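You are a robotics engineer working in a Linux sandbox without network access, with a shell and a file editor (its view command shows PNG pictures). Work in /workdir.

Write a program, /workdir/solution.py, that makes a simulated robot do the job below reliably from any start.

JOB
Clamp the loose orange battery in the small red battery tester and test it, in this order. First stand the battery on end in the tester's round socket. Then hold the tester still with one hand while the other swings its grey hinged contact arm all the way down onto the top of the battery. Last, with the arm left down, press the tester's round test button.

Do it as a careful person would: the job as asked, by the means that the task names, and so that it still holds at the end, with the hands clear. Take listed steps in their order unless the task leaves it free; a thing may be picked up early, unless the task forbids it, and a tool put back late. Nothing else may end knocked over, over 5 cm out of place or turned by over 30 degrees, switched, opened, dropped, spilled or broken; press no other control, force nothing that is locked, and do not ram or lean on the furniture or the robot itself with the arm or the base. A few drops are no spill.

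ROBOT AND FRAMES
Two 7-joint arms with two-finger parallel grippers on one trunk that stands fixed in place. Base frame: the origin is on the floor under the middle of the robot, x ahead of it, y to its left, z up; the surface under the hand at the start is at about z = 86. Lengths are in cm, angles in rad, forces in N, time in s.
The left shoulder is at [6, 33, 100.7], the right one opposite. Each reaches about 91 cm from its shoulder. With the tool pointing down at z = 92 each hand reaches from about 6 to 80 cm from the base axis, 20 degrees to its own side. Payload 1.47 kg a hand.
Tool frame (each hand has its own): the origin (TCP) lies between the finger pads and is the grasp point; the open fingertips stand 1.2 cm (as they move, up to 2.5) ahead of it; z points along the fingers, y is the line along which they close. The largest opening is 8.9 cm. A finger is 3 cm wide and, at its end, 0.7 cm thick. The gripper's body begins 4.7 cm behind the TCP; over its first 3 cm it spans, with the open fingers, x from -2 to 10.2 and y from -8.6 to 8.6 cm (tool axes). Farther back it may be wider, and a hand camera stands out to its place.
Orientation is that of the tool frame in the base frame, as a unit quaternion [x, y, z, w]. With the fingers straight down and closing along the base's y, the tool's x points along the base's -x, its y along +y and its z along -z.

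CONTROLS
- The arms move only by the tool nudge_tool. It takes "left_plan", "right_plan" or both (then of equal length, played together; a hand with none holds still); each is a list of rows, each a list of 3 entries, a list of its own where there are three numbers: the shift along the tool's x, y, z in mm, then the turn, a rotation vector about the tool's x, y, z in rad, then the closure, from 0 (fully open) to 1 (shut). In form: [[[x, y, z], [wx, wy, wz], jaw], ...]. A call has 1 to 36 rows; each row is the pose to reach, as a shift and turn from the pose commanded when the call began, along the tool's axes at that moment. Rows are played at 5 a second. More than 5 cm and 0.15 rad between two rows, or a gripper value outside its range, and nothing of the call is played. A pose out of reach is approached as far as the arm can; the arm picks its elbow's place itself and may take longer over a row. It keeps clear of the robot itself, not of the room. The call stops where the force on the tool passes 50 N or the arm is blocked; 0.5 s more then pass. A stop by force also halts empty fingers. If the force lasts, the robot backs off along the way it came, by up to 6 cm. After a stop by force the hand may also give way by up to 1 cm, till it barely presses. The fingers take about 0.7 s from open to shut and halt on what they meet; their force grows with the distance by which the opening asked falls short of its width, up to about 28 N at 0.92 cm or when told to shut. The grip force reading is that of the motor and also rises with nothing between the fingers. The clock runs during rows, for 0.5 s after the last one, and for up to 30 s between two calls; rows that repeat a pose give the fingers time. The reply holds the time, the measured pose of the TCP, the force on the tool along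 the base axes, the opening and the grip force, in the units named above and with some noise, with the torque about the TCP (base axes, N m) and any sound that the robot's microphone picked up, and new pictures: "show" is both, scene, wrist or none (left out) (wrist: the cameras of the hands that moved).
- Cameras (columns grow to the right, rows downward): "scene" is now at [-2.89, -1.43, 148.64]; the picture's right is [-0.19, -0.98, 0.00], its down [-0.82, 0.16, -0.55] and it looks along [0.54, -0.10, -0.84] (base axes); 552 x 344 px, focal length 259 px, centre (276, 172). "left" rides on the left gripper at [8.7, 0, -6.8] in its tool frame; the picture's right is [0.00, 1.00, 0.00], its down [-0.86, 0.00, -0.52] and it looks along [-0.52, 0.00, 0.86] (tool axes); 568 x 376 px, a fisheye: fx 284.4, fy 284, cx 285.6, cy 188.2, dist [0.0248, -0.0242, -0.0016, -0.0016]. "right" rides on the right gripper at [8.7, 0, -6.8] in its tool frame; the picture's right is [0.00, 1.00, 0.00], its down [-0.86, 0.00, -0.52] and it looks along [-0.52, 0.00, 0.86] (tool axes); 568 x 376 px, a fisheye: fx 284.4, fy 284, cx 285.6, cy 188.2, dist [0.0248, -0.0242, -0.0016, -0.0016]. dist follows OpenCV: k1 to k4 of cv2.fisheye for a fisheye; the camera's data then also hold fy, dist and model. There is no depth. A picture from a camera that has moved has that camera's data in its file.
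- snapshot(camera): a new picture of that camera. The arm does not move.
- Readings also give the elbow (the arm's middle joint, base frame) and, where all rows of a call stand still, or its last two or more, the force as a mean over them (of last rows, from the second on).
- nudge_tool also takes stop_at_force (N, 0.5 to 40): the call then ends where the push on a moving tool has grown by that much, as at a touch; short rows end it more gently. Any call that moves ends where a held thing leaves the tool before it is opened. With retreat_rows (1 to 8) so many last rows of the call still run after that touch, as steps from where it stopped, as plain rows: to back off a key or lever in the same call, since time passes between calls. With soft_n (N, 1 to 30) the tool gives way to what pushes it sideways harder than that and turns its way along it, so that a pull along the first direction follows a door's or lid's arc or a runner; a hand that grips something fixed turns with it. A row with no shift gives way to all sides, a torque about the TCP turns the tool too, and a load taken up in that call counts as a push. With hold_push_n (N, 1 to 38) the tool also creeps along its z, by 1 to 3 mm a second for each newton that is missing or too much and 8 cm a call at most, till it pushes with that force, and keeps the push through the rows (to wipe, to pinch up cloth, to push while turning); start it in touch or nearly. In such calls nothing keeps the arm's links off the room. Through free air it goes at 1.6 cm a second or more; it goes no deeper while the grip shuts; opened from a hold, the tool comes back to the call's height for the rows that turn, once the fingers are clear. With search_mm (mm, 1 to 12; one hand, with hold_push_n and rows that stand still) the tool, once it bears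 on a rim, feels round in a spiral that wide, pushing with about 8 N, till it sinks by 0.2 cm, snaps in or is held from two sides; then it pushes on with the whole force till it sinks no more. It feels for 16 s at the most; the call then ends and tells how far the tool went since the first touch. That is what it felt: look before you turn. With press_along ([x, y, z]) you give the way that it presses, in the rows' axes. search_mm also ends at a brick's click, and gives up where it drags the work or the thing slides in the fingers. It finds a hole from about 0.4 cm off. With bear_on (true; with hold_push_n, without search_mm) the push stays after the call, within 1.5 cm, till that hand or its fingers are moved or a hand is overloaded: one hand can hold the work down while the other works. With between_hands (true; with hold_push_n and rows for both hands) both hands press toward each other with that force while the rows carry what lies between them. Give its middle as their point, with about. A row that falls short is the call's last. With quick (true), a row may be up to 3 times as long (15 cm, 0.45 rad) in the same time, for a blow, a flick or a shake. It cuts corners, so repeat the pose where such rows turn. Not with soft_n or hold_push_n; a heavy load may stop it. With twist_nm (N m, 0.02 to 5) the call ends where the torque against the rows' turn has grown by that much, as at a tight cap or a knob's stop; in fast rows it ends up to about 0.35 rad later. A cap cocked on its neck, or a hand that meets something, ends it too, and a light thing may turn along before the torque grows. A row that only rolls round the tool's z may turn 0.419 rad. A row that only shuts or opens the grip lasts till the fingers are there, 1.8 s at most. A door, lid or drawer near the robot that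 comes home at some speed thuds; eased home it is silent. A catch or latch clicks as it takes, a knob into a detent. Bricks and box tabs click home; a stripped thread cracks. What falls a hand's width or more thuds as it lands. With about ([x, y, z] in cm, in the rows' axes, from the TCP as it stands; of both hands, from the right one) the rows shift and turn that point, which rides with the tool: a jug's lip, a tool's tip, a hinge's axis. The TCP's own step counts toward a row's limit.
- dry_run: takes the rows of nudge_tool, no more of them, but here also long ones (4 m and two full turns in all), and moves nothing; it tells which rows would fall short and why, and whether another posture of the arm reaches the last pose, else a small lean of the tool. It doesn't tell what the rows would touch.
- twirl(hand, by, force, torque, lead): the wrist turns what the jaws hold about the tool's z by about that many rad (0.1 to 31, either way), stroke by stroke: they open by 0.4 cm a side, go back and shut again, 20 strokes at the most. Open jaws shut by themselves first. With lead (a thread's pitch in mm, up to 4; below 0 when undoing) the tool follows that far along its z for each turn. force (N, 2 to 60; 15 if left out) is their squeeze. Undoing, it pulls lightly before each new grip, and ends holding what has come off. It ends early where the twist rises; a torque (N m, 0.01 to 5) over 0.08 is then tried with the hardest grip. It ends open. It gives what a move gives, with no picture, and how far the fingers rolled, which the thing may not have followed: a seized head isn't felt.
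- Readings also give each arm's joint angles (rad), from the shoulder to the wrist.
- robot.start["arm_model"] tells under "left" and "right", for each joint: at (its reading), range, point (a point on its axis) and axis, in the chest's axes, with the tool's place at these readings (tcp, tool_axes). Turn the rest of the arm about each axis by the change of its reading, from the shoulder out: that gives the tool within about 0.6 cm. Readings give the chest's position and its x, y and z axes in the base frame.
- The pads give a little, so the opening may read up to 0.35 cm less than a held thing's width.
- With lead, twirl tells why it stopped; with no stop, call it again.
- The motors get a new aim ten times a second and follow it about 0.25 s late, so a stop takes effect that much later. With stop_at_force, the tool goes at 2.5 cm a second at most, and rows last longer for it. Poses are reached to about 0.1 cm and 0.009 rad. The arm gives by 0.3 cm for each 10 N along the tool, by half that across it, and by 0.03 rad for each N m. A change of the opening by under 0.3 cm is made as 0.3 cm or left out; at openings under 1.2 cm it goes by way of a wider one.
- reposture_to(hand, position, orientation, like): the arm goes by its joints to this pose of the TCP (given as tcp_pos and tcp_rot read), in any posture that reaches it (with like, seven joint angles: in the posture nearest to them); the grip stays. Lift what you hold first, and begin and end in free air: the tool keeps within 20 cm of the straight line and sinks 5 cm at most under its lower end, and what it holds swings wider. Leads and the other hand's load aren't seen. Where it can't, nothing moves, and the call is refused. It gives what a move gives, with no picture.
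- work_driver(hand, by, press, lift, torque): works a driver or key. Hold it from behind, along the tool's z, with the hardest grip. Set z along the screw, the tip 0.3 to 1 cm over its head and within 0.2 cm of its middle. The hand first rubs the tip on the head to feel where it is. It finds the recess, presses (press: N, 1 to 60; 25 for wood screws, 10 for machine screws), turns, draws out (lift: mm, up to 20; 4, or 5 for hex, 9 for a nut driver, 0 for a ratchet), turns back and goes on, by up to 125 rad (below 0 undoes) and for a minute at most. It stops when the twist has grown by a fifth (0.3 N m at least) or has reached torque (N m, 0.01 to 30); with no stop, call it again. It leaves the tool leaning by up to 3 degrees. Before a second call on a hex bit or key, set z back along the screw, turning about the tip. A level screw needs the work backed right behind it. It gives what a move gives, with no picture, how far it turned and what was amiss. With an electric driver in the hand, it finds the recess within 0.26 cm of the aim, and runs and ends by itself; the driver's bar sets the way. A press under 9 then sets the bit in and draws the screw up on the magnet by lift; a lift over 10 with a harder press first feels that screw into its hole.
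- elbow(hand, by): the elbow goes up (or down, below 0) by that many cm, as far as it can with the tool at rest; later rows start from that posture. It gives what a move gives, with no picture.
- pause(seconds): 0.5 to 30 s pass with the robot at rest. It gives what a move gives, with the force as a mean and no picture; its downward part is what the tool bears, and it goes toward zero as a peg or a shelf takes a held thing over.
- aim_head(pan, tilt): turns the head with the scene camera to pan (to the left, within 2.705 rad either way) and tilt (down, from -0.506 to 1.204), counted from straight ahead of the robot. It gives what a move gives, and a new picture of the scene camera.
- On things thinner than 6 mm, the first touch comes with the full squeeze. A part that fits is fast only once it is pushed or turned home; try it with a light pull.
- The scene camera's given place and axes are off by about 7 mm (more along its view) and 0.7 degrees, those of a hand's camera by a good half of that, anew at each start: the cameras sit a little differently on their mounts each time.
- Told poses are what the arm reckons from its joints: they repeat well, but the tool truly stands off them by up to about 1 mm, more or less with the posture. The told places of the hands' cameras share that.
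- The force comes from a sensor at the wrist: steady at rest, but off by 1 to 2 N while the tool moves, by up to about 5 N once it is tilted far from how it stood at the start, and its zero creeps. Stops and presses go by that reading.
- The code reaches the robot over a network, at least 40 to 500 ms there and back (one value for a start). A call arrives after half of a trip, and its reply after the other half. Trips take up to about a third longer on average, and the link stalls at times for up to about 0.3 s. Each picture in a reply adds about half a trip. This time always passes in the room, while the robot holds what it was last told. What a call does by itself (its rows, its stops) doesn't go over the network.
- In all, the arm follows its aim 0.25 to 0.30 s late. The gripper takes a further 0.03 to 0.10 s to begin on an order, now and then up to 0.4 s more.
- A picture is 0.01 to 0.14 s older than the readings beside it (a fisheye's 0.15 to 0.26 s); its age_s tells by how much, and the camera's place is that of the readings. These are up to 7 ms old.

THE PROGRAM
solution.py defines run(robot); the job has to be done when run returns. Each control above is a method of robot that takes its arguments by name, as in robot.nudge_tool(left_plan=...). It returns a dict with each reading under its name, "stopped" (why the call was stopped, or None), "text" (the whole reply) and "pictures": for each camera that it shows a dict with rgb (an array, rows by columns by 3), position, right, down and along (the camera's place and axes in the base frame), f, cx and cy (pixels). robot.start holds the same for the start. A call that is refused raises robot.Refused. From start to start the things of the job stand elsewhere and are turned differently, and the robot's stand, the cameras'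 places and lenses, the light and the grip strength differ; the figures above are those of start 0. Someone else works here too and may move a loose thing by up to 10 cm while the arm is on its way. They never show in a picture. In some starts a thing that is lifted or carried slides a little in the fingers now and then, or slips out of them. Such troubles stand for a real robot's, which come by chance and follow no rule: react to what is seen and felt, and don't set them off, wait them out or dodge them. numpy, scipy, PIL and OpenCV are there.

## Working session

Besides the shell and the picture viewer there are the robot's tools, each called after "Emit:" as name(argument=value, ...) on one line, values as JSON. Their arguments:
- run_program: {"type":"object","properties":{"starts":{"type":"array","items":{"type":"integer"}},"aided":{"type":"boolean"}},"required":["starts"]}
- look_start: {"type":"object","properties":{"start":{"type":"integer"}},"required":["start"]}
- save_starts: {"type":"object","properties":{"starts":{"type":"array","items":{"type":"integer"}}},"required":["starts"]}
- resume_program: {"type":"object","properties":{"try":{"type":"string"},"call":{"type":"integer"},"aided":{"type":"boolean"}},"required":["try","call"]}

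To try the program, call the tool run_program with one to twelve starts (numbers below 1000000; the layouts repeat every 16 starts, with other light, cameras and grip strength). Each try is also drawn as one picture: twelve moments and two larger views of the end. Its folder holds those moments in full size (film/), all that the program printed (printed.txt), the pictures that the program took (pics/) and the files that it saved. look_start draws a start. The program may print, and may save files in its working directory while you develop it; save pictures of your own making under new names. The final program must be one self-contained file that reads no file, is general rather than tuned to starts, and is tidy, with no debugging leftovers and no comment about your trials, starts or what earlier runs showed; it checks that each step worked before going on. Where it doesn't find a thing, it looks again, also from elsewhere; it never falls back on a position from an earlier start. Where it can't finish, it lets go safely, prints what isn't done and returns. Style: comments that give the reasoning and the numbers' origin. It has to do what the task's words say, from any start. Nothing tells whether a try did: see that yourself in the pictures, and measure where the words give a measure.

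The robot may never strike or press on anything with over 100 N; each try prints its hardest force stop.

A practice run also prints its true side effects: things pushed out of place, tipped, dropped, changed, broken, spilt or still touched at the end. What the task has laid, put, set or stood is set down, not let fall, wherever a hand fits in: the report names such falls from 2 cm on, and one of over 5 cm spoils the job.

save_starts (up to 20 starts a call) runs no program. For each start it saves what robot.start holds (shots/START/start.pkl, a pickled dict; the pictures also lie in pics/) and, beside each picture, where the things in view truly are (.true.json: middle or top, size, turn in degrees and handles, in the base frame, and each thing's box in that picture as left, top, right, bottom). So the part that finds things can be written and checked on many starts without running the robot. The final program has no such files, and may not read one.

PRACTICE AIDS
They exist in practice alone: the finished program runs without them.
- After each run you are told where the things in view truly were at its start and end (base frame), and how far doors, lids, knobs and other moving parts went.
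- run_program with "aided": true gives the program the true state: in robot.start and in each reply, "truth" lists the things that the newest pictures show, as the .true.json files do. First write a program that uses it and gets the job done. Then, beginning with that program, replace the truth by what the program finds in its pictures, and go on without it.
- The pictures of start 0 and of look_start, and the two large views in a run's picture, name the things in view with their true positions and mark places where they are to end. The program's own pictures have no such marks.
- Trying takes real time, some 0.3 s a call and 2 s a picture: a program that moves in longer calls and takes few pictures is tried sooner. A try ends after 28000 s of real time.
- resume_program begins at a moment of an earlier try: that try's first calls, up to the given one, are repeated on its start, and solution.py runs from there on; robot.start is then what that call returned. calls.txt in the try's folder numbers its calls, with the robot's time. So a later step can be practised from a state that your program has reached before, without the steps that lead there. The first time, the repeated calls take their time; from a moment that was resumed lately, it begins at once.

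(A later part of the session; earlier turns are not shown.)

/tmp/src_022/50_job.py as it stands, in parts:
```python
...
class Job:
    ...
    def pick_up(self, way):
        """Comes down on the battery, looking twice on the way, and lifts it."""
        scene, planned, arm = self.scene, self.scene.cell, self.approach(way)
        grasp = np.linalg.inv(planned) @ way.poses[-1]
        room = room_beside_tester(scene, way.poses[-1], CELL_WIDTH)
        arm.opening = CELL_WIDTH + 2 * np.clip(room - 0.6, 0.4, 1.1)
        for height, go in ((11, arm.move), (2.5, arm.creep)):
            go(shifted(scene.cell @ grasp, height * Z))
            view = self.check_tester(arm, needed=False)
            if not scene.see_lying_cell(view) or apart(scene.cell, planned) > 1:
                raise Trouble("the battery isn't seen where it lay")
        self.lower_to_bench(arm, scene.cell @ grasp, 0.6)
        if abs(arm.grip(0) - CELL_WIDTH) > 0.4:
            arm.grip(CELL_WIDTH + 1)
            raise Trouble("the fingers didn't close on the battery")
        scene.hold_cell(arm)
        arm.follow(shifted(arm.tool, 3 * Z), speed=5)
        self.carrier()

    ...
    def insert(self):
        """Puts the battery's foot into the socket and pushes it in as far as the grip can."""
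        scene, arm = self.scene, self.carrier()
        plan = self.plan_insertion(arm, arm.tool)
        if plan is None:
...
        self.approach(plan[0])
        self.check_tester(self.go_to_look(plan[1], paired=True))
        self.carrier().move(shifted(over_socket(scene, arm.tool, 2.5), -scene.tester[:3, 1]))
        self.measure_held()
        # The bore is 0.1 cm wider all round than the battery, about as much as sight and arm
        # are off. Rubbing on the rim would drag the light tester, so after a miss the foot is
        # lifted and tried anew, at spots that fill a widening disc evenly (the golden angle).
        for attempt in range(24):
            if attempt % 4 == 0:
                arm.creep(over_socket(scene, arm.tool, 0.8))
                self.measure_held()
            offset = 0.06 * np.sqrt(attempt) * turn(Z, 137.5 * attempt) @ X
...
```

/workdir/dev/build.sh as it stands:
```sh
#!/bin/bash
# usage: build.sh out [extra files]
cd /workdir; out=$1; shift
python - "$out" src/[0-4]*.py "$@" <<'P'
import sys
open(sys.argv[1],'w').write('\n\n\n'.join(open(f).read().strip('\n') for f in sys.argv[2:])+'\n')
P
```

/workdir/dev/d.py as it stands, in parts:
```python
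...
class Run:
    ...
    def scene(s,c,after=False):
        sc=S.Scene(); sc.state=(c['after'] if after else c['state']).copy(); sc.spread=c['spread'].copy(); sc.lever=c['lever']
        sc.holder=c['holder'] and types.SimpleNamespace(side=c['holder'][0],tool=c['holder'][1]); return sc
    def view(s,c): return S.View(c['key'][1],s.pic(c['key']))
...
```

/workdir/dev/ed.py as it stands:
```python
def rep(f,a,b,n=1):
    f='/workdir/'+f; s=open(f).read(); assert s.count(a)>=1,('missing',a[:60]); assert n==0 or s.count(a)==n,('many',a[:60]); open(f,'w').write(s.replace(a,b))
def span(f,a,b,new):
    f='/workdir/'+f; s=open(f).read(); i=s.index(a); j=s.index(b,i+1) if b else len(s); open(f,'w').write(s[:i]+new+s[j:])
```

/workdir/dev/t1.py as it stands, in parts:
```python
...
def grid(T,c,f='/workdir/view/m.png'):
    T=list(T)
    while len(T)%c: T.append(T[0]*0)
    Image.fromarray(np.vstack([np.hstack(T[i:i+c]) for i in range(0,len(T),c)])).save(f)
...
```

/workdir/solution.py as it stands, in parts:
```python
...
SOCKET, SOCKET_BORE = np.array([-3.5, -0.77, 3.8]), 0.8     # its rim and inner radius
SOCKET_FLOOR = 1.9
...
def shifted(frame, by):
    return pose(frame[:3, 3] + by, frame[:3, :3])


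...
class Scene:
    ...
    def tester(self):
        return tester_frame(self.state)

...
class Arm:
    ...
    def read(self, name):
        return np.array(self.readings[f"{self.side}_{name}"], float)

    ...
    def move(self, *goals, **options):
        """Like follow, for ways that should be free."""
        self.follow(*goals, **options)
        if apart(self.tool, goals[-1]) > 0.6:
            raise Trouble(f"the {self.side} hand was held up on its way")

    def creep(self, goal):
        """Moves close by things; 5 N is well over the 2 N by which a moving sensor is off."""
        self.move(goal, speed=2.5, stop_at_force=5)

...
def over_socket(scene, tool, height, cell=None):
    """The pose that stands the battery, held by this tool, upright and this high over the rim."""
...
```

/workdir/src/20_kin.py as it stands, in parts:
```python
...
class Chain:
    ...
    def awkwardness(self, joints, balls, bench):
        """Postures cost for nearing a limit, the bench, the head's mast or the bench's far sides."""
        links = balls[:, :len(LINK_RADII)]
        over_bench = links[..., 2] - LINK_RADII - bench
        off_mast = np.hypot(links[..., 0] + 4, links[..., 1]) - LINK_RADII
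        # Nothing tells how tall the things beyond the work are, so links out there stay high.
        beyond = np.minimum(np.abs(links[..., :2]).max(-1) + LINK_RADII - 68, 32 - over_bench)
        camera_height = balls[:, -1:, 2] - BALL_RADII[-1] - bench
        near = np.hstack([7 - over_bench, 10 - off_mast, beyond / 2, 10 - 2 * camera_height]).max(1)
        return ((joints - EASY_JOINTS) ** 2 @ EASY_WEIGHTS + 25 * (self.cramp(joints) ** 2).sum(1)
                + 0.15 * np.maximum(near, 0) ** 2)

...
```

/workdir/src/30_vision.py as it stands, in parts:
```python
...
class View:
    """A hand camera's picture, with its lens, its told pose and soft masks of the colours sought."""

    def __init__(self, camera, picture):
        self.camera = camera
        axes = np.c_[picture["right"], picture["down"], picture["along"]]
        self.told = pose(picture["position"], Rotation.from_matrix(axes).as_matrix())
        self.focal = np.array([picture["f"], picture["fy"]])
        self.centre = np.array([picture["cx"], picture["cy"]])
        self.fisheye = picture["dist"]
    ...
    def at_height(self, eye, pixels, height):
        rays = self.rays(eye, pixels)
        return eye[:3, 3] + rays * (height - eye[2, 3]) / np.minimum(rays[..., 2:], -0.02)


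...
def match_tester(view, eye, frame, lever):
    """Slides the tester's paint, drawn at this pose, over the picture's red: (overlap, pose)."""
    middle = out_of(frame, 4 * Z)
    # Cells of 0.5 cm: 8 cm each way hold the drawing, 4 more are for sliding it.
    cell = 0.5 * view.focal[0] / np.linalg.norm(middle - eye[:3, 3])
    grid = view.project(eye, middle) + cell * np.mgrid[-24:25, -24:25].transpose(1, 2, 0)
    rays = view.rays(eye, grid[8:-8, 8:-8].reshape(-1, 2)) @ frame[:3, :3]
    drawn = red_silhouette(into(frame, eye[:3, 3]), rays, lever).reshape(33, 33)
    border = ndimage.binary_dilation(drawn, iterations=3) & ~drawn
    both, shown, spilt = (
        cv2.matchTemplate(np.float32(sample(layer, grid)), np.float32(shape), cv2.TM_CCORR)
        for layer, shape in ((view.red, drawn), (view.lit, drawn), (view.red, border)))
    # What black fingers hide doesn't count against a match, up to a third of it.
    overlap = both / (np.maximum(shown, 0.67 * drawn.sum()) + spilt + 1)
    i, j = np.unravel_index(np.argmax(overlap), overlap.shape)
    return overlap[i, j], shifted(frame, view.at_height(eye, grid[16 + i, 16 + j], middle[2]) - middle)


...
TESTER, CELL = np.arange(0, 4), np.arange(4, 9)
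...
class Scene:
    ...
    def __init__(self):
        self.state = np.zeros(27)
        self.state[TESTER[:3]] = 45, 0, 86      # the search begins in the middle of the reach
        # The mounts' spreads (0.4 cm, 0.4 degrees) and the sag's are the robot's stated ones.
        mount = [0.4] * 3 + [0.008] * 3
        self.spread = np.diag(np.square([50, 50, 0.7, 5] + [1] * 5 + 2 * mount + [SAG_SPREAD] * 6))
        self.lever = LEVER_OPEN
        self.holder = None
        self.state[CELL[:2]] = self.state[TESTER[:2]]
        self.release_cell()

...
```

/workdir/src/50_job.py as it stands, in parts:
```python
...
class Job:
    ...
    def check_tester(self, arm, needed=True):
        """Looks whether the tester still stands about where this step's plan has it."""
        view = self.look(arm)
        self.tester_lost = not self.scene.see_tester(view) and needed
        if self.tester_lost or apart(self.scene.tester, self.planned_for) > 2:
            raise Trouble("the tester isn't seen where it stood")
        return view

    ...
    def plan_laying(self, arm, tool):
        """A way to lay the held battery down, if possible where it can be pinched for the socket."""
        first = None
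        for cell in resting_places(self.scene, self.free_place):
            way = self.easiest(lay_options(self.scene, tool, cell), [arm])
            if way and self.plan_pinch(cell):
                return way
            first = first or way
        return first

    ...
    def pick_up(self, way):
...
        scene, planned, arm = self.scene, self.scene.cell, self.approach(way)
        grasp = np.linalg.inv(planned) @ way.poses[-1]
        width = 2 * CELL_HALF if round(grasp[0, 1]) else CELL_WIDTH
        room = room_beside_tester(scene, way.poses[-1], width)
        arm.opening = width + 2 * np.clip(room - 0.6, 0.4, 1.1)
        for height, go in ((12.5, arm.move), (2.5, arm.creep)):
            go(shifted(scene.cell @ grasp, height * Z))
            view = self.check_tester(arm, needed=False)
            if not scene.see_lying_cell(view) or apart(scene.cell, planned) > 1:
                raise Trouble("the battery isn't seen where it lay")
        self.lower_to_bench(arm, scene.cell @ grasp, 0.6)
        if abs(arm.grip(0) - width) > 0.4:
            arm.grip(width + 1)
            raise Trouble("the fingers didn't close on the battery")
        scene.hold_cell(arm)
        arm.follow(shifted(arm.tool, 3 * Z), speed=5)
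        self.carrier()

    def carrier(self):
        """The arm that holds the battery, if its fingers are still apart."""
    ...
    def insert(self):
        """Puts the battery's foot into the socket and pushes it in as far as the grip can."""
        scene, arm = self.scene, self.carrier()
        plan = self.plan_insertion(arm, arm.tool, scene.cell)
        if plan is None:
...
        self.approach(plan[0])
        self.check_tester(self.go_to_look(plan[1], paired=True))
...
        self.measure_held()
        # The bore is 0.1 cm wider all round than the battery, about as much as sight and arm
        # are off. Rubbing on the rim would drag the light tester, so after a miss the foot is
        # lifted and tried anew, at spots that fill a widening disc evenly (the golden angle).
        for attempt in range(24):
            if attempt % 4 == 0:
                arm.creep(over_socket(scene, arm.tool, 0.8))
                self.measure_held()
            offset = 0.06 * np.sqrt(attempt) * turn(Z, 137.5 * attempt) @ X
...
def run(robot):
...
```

```bash
cd /workdir/dev && python - <<'E'
from ed import *
J='src/50_job.py'
rep(J,'''        self.carrier().move(shifted(over_socket(scene, arm.tool, 2.5), -scene.tester[:3, 1]))
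''','''        # Under the contact arm's top, 8.2 cm over the rim, it goes by feel and clear of the post.
        for height, go in ((9, arm.move), (2.5, arm.creep)):
            go(shifted(over_socket(scene, self.carrier().tool, height), -scene.tester[:3, 1]))
''')
rep(J,"((11, arm.move), (2.5, arm.creep))","((12.5, arm.move), (2.5, arm.creep))")
rep(J,'''        """Comes down on the battery, looking twice on the way, and lifts it."""''','''        """Comes down on the battery and lifts it; under the tester's height it goes by feel."""''')
E
./build.sh solution.py src/50_job.py; cd ..; awk 'length>100{print FILENAME": "FNR": "length}' src/*.py; python -m pyflakes solution.py 2>&1 | head; wc -l solution.py; sed -n '/def fetch/,$p' solution.py
```

```text
src/20_kin.py: 79: 101
src/30_vision.py: 14: 101
src/30_vision.py: 124: 103
src/50_job.py: 170: 101
python3.13: No module named pyflakes
1453 solution.py
    def fetch(self):
        """Ends with the battery in the leaning grip, first laying it better if it needs that."""
        scene = self.scene
        for _ in range(2):
            if scene.holder:
                self.lay_down()
            self.seek(scene.see_lying_cell, scene.cell[:3, 3], "the battery")
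            if self.free_place is None:
                self.free_place = scene.cell[:3, 3]
            way = self.plan_pinch(scene.cell)
            self.pick_up(way or self.easiest(hoist_options(scene)))
            if way:
                return
        raise Trouble("the battery can't be taken in a grip that stands it up")

    # ---- the battery into the socket

    def measure_held(self):
        """Both cameras see how the battery sits in the fingers and where the socket is under it."""
        scene, arm = self.scene, self.carrier()
        if not scene.see_held_cell(self.check_tester(self.other(arm))):
            self.carrier()
            raise Trouble("the battery isn't seen between the fingers", go_to=Job.fetch)
        view = self.look(arm)
        if scene.see_tester(view):
            scene.see_held_cell(view)
        if room_beside_tester(scene, over_socket(scene, arm.tool, -SAFE_DEPTH), CELL_WIDTH) <= 0:
            raise Trouble("the battery has slid too far in the fingers", go_to=Job.fetch)

    def depth(self):
        """How far the held battery's foot is under the socket's rim."""
        scene = self.scene
        return out_of(scene.tester, SOCKET)[2] - out_of(scene.cell, -CELL_HALF * X)[2]

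    def insert(self):
        """Puts the battery's foot into the socket and pushes it in as far as the grip can."""
        scene, arm = self.scene, self.carrier()
        plan = self.plan_insertion(arm, arm.tool, scene.cell)
        if plan is None:
            raise Trouble("the socket can't be reached in this grip", go_to=Job.fetch)
        self.approach(plan[0])
        self.check_tester(self.go_to_look(plan[1], paired=True))
        # Under the contact arm's top, 8.2 cm over the rim, it goes by feel and clear of the post.
        for height, go in ((9, arm.move), (2.5, arm.creep)):
            go(shifted(over_socket(scene, self.carrier().tool, height), -scene.tester[:3, 1]))
        self.measure_held()
        # The bore is 0.1 cm wider all round than the battery, about as much as sight and arm
        # are off. Rubbing on the rim would drag the light tester, so after a miss the foot is
        # lifted and tried anew, at spots that fill a widening disc evenly (the golden angle).
        for attempt in range(24):
            if attempt % 4 == 0:
                arm.creep(over_socket(scene, arm.tool, 0.8))
                self.measure_held()
            offset = 0.06 * np.sqrt(attempt) * turn(Z, 137.5 * attempt) @ X
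            rim = shifted(over_socket(scene, arm.tool, 0), offset)
            arm.move(shifted(rim, 0.3 * Z), speed=1)
            # On the rim the arm gives by this centimetre at about 10 N, which the grip bears.
            arm.feel_down(rim, 1.0, force=11)
            self.carrier()
            if self.depth() > 0.3:
                break
            arm.follow(shifted(arm.tool, 1.4 * Z), speed=2.5)
        else:
            raise Trouble("the battery doesn't go into the socket", go_to=Job.fetch)
        # The socket is a push fit. The pads' 28 N of squeeze carry about half that as a push.
        arm.bear_down(14, 5)
        self.let_go(arm)

    def aim_at(self, spot):
        """Points a shut hand at a spot of the tester: the arm, its view and its touching pose."""
        scene = self.scene
        way = self.easiest(poke_options(scene, spot))
        arm = self.approach(way)
        on_spot = np.linalg.inv(scene.tester) @ way.poses[-1]
        arm.opening = 0
        arm.move(backed(way.poses[-1], 9))
        view = self.check_tester(arm)
        return arm, view, scene.tester @ on_spot

    def press_home(self, arm, goal, forces):
        """Presses ever harder, and tells whether the fingertips came down to the goal's height."""
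        for force in forces:
            arm.bear_down(force, 4)
            # The tool's told place and the bench's seen height are each off by about 0.1 cm.
            if arm.tool[2, 3] < goal[2, 3] + 0.2:
                break
        return arm.tool[2, 3] < goal[2, 3] + 0.4

    def seat(self):
        """The fingertips push the battery home, and the height of its top tells that it is."""
        arm, view, goal = self.aim_at(CELL_TOP)
        arm.creep(shifted(goal, (SOCKET[2] - SOCKET_FLOOR + 0.3) * Z))
        if arm.feel_down(goal, 0.6) is None:
            raise Trouble("the fingertips didn't meet the battery's top",
                          go_to=None if self.scene.cell_in_socket(view) else Job.fetch)
        if not self.press_home(arm, goal, (20, 28, 36)):
            raise Trouble("the battery doesn't go down to the socket's floor")
        arm.follow(shifted(arm.tool, Z), backed(shifted(arm.tool, Z), 7), speed=8)

    # ---- the contact arm and the button

    def plan_clamping(self):
        """The ways of the holding hand and of the pushing one."""
        scene, pairs = self.scene, []
        for arm in self.arms.values():
            # The pusher comes only once the holder is at its last pose, and leaves before it.
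            holds = [way._replace(balls=way.balls[-1:])
                     for way in self.ways(arm, hold_options(scene))]
            pairs += best_pairs(holds, self.ways(self.other(arm), swing_options(scene)))
        return cheapest(pairs) or (None, None)

    def hold_tester(self, way):
        scene, arm = self.scene, self.approach(way)
        grasp = np.linalg.inv(scene.tester) @ way.poses[-1]
        thickness = np.ptp(HOUSING[:, 1])
        arm.opening = thickness + 2.2
        arm.move(backed(way.poses[-1], 5))
        self.check_tester(arm)
        arm.creep(scene.tester @ grasp)
        if abs(arm.grip(0) - thickness) > 0.4:
            raise Trouble("the fingers didn't close on the tester")
        return arm

    def clamp(self):
        """One hand holds the housing while the other leads the contact arm round and down."""
        scene = self.scene
        hold, swing = self.plan_clamping()
        holder = self.hold_tester(hold)
        pusher = self.approach(swing, paired=True)
        axes = swing.poses[-1][:3, :3]
        pusher.opening = 0
        begin = behind_lever(scene, axes, LEVER_OPEN, 1.2)
        pusher.move(shifted(begin, 4 * Z), speed=5)
        pusher.creep(begin)
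        arc = [behind_lever(scene, axes, angle) for angle in np.linspace(LEVER_OPEN, 15, 9)]
        pusher.follow(*arc, speed=2, stop_at_force=36)
        down = behind_lever(scene, axes, LEVER_DOWN)
        if pusher.feel_down(down, 0.6) is None or not self.press_home(pusher, down, (10, 22, 35)):
            raise Trouble("the contact arm wasn't felt to come down on the battery")
        scene.lever = LEVER_DOWN
        pusher.follow(shifted(pusher.tool, 2 * Z), speed=4)
        pusher.follow(swing.poses[0])
        self.park(pusher)
        self.let_go(holder)

    def check_clamped(self, view):
        if not self.scene.lever_is_down(view):
            self.scene.lever = LEVER_OPEN
            raise Trouble("the contact arm hasn't stayed down", go_to=Job.clamp)

    def test(self):
        """Presses the button till it clicks, and sees that the contact arm is still down."""
        arm, view, goal = self.aim_at(BUTTON)
        self.check_clamped(view)
        arm.creep(shifted(goal, Z))
        if arm.feel_down(goal, 0.9) is None:
            raise Trouble("the fingertips didn't meet the test button")
        heard = self.readings["text"]
        for force in (8, 16, 26, 36):
            arm.bear_down(force, 3)
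            heard += self.readings["text"]
            if "click" in heard:
                break
        arm.follow(shifted(arm.tool, 2.5 * Z), speed=4)
        arm.follow(backed(goal, 9), speed=8)
        if "click" not in heard:
            raise Trouble("the test button didn't click")
        self.check_clamped(self.check_tester(arm))

    def clear_hands(self):
        self.withdraw()
        if self.scene.holder:
            self.lay_down()
        for arm in self.arms.values():
            self.park(arm)


STEPS = {Job.survey: "find the tester",
         Job.fetch: "pick the battery up",
         Job.insert: "stand it in the socket",
         Job.seat: "push it home",
         Job.clamp: "swing the contact arm down",
         Job.test: "press the test button"}


def run(robot):
    job, steps = Job(robot), list(STEPS)
    done = setbacks = 0
    tidy = True
    while done < len(steps) and setbacks < 12:
        try:
            if not tidy:
                job.withdraw()
            job.find_tester()
            steps[done](job)
            done, tidy = done + 1, True
        except (Trouble, robot.Refused) as trouble:
            print(f"Trying to {STEPS[steps[done]]}: {trouble}")
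            setbacks, tidy = setbacks + 1, False
            if getattr(trouble, "final", False):
                break
            if getattr(trouble, "go_to", None):
                done = steps.index(trouble.go_to)
    try:
        job.clear_hands()
    except (Trouble, robot.Refused) as trouble:
        print(f"Trying to clear the hands: {trouble}")
    if done < len(steps):
        print("Not done: " + ", ".join(STEPS[step] for step in steps[done:]))
    else:
        print("Done: the battery is clamped in the tester and tested.")
```

```bash
cd /workdir/dev && python - <<'E'
from ed import *
J='src/50_job.py'; V='src/30_vision.py'; K='src/20_kin.py'
rep(K,"Postures cost for nearing a limit, the bench, the head's mast or the bench's far sides.","Postures cost for nearing a limit, the head's mast, the bench or its far sides.")
rep(V,"A hand camera's picture, with its lens, its told pose and soft masks of the colours sought.","A hand camera's picture with its lens, its told pose and masks of the colours sought.")
rep(V,'''    return overlap[i, j], shifted(frame, view.at_height(eye, grid[16 + i, 16 + j], middle[2]) - middle)
''','''    landed = view.at_height(eye, grid[16 + i, 16 + j], middle[2])
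    return overlap[i, j], shifted(frame, landed - middle)
''')
rep(J,"A way to lay the held battery down, if possible where it can be pinched for the socket.","A way to lay the held battery down, if possible where the leaning grip can take it.")
rep(J,'''def run(robot):
''','''def run(robot):
    """Takes the steps in order; after a setback the hands withdraw and look anew."""
''')
rep(J,'''        arm.creep(shifted(goal, (SOCKET[2] - SOCKET_FLOOR + 0.3) * Z))
''','''        # It may still stand too high by as much as the socket is deep.
        arm.creep(shifted(goal, (SOCKET[2] - SOCKET_FLOOR + 0.3) * Z))
''')
rep(J,'''        """Presses ever harder, and tells whether the fingertips came down to the goal's height."""
''','''        """Presses ever harder, and tells whether the fingertips came down to the goal's height.

        Push fits, levers and buttons take up to about 35 N, so the lists of forces end there.
        """
''')
rep(J,'''        """Looks whether the tester still stands about where this step's plan has it."""
''','''        """Looks whether the tester still stands about where this step's plan has it.

        Unless it is needed, it may also be out of this hand's view.
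        """
''')
rep(V,'''        self.state[TESTER[:3]] = 45, 0, 86      # the search begins in the middle of the reach
''','''        # The search begins in the middle of the reach, at the bench's stated height.
        self.state[TESTER[:3]] = 45, 0, 86
''')
E
./build.sh solution.py src/50_job.py; cd ..; awk 'length>100{print FNR}' solution.py; grep -n "print(\|open(\|truth\|pickle" solution.py; python - <<'E'
import ast,re
s=open('/workdir/solution.py').read(); t=ast.parse(s)
names=[n.name for n in ast.walk(t) if isinstance(n,(ast.FunctionDef,ast.ClassDef))]+[x.id for n in t.body if isinstance(n,ast.Assign) for g in n.targets for x in ast.walk(g) if isinstance(x,ast.Name)]
print('unused:',[n for n in names if len(re.findall(r'\b'+n+r'\b',s))<2])
E
```

```text
1450:            print(f"Trying to {STEPS[steps[done]]}: {trouble}")
1459:        print(f"Trying to clear the hands: {trouble}")
1461:        print("Not done: " + ", ".join(STEPS[step] for step in steps[done:]))
1463:        print("Done: the battery is clamped in the tester and tested.")
unused: ['run']
```

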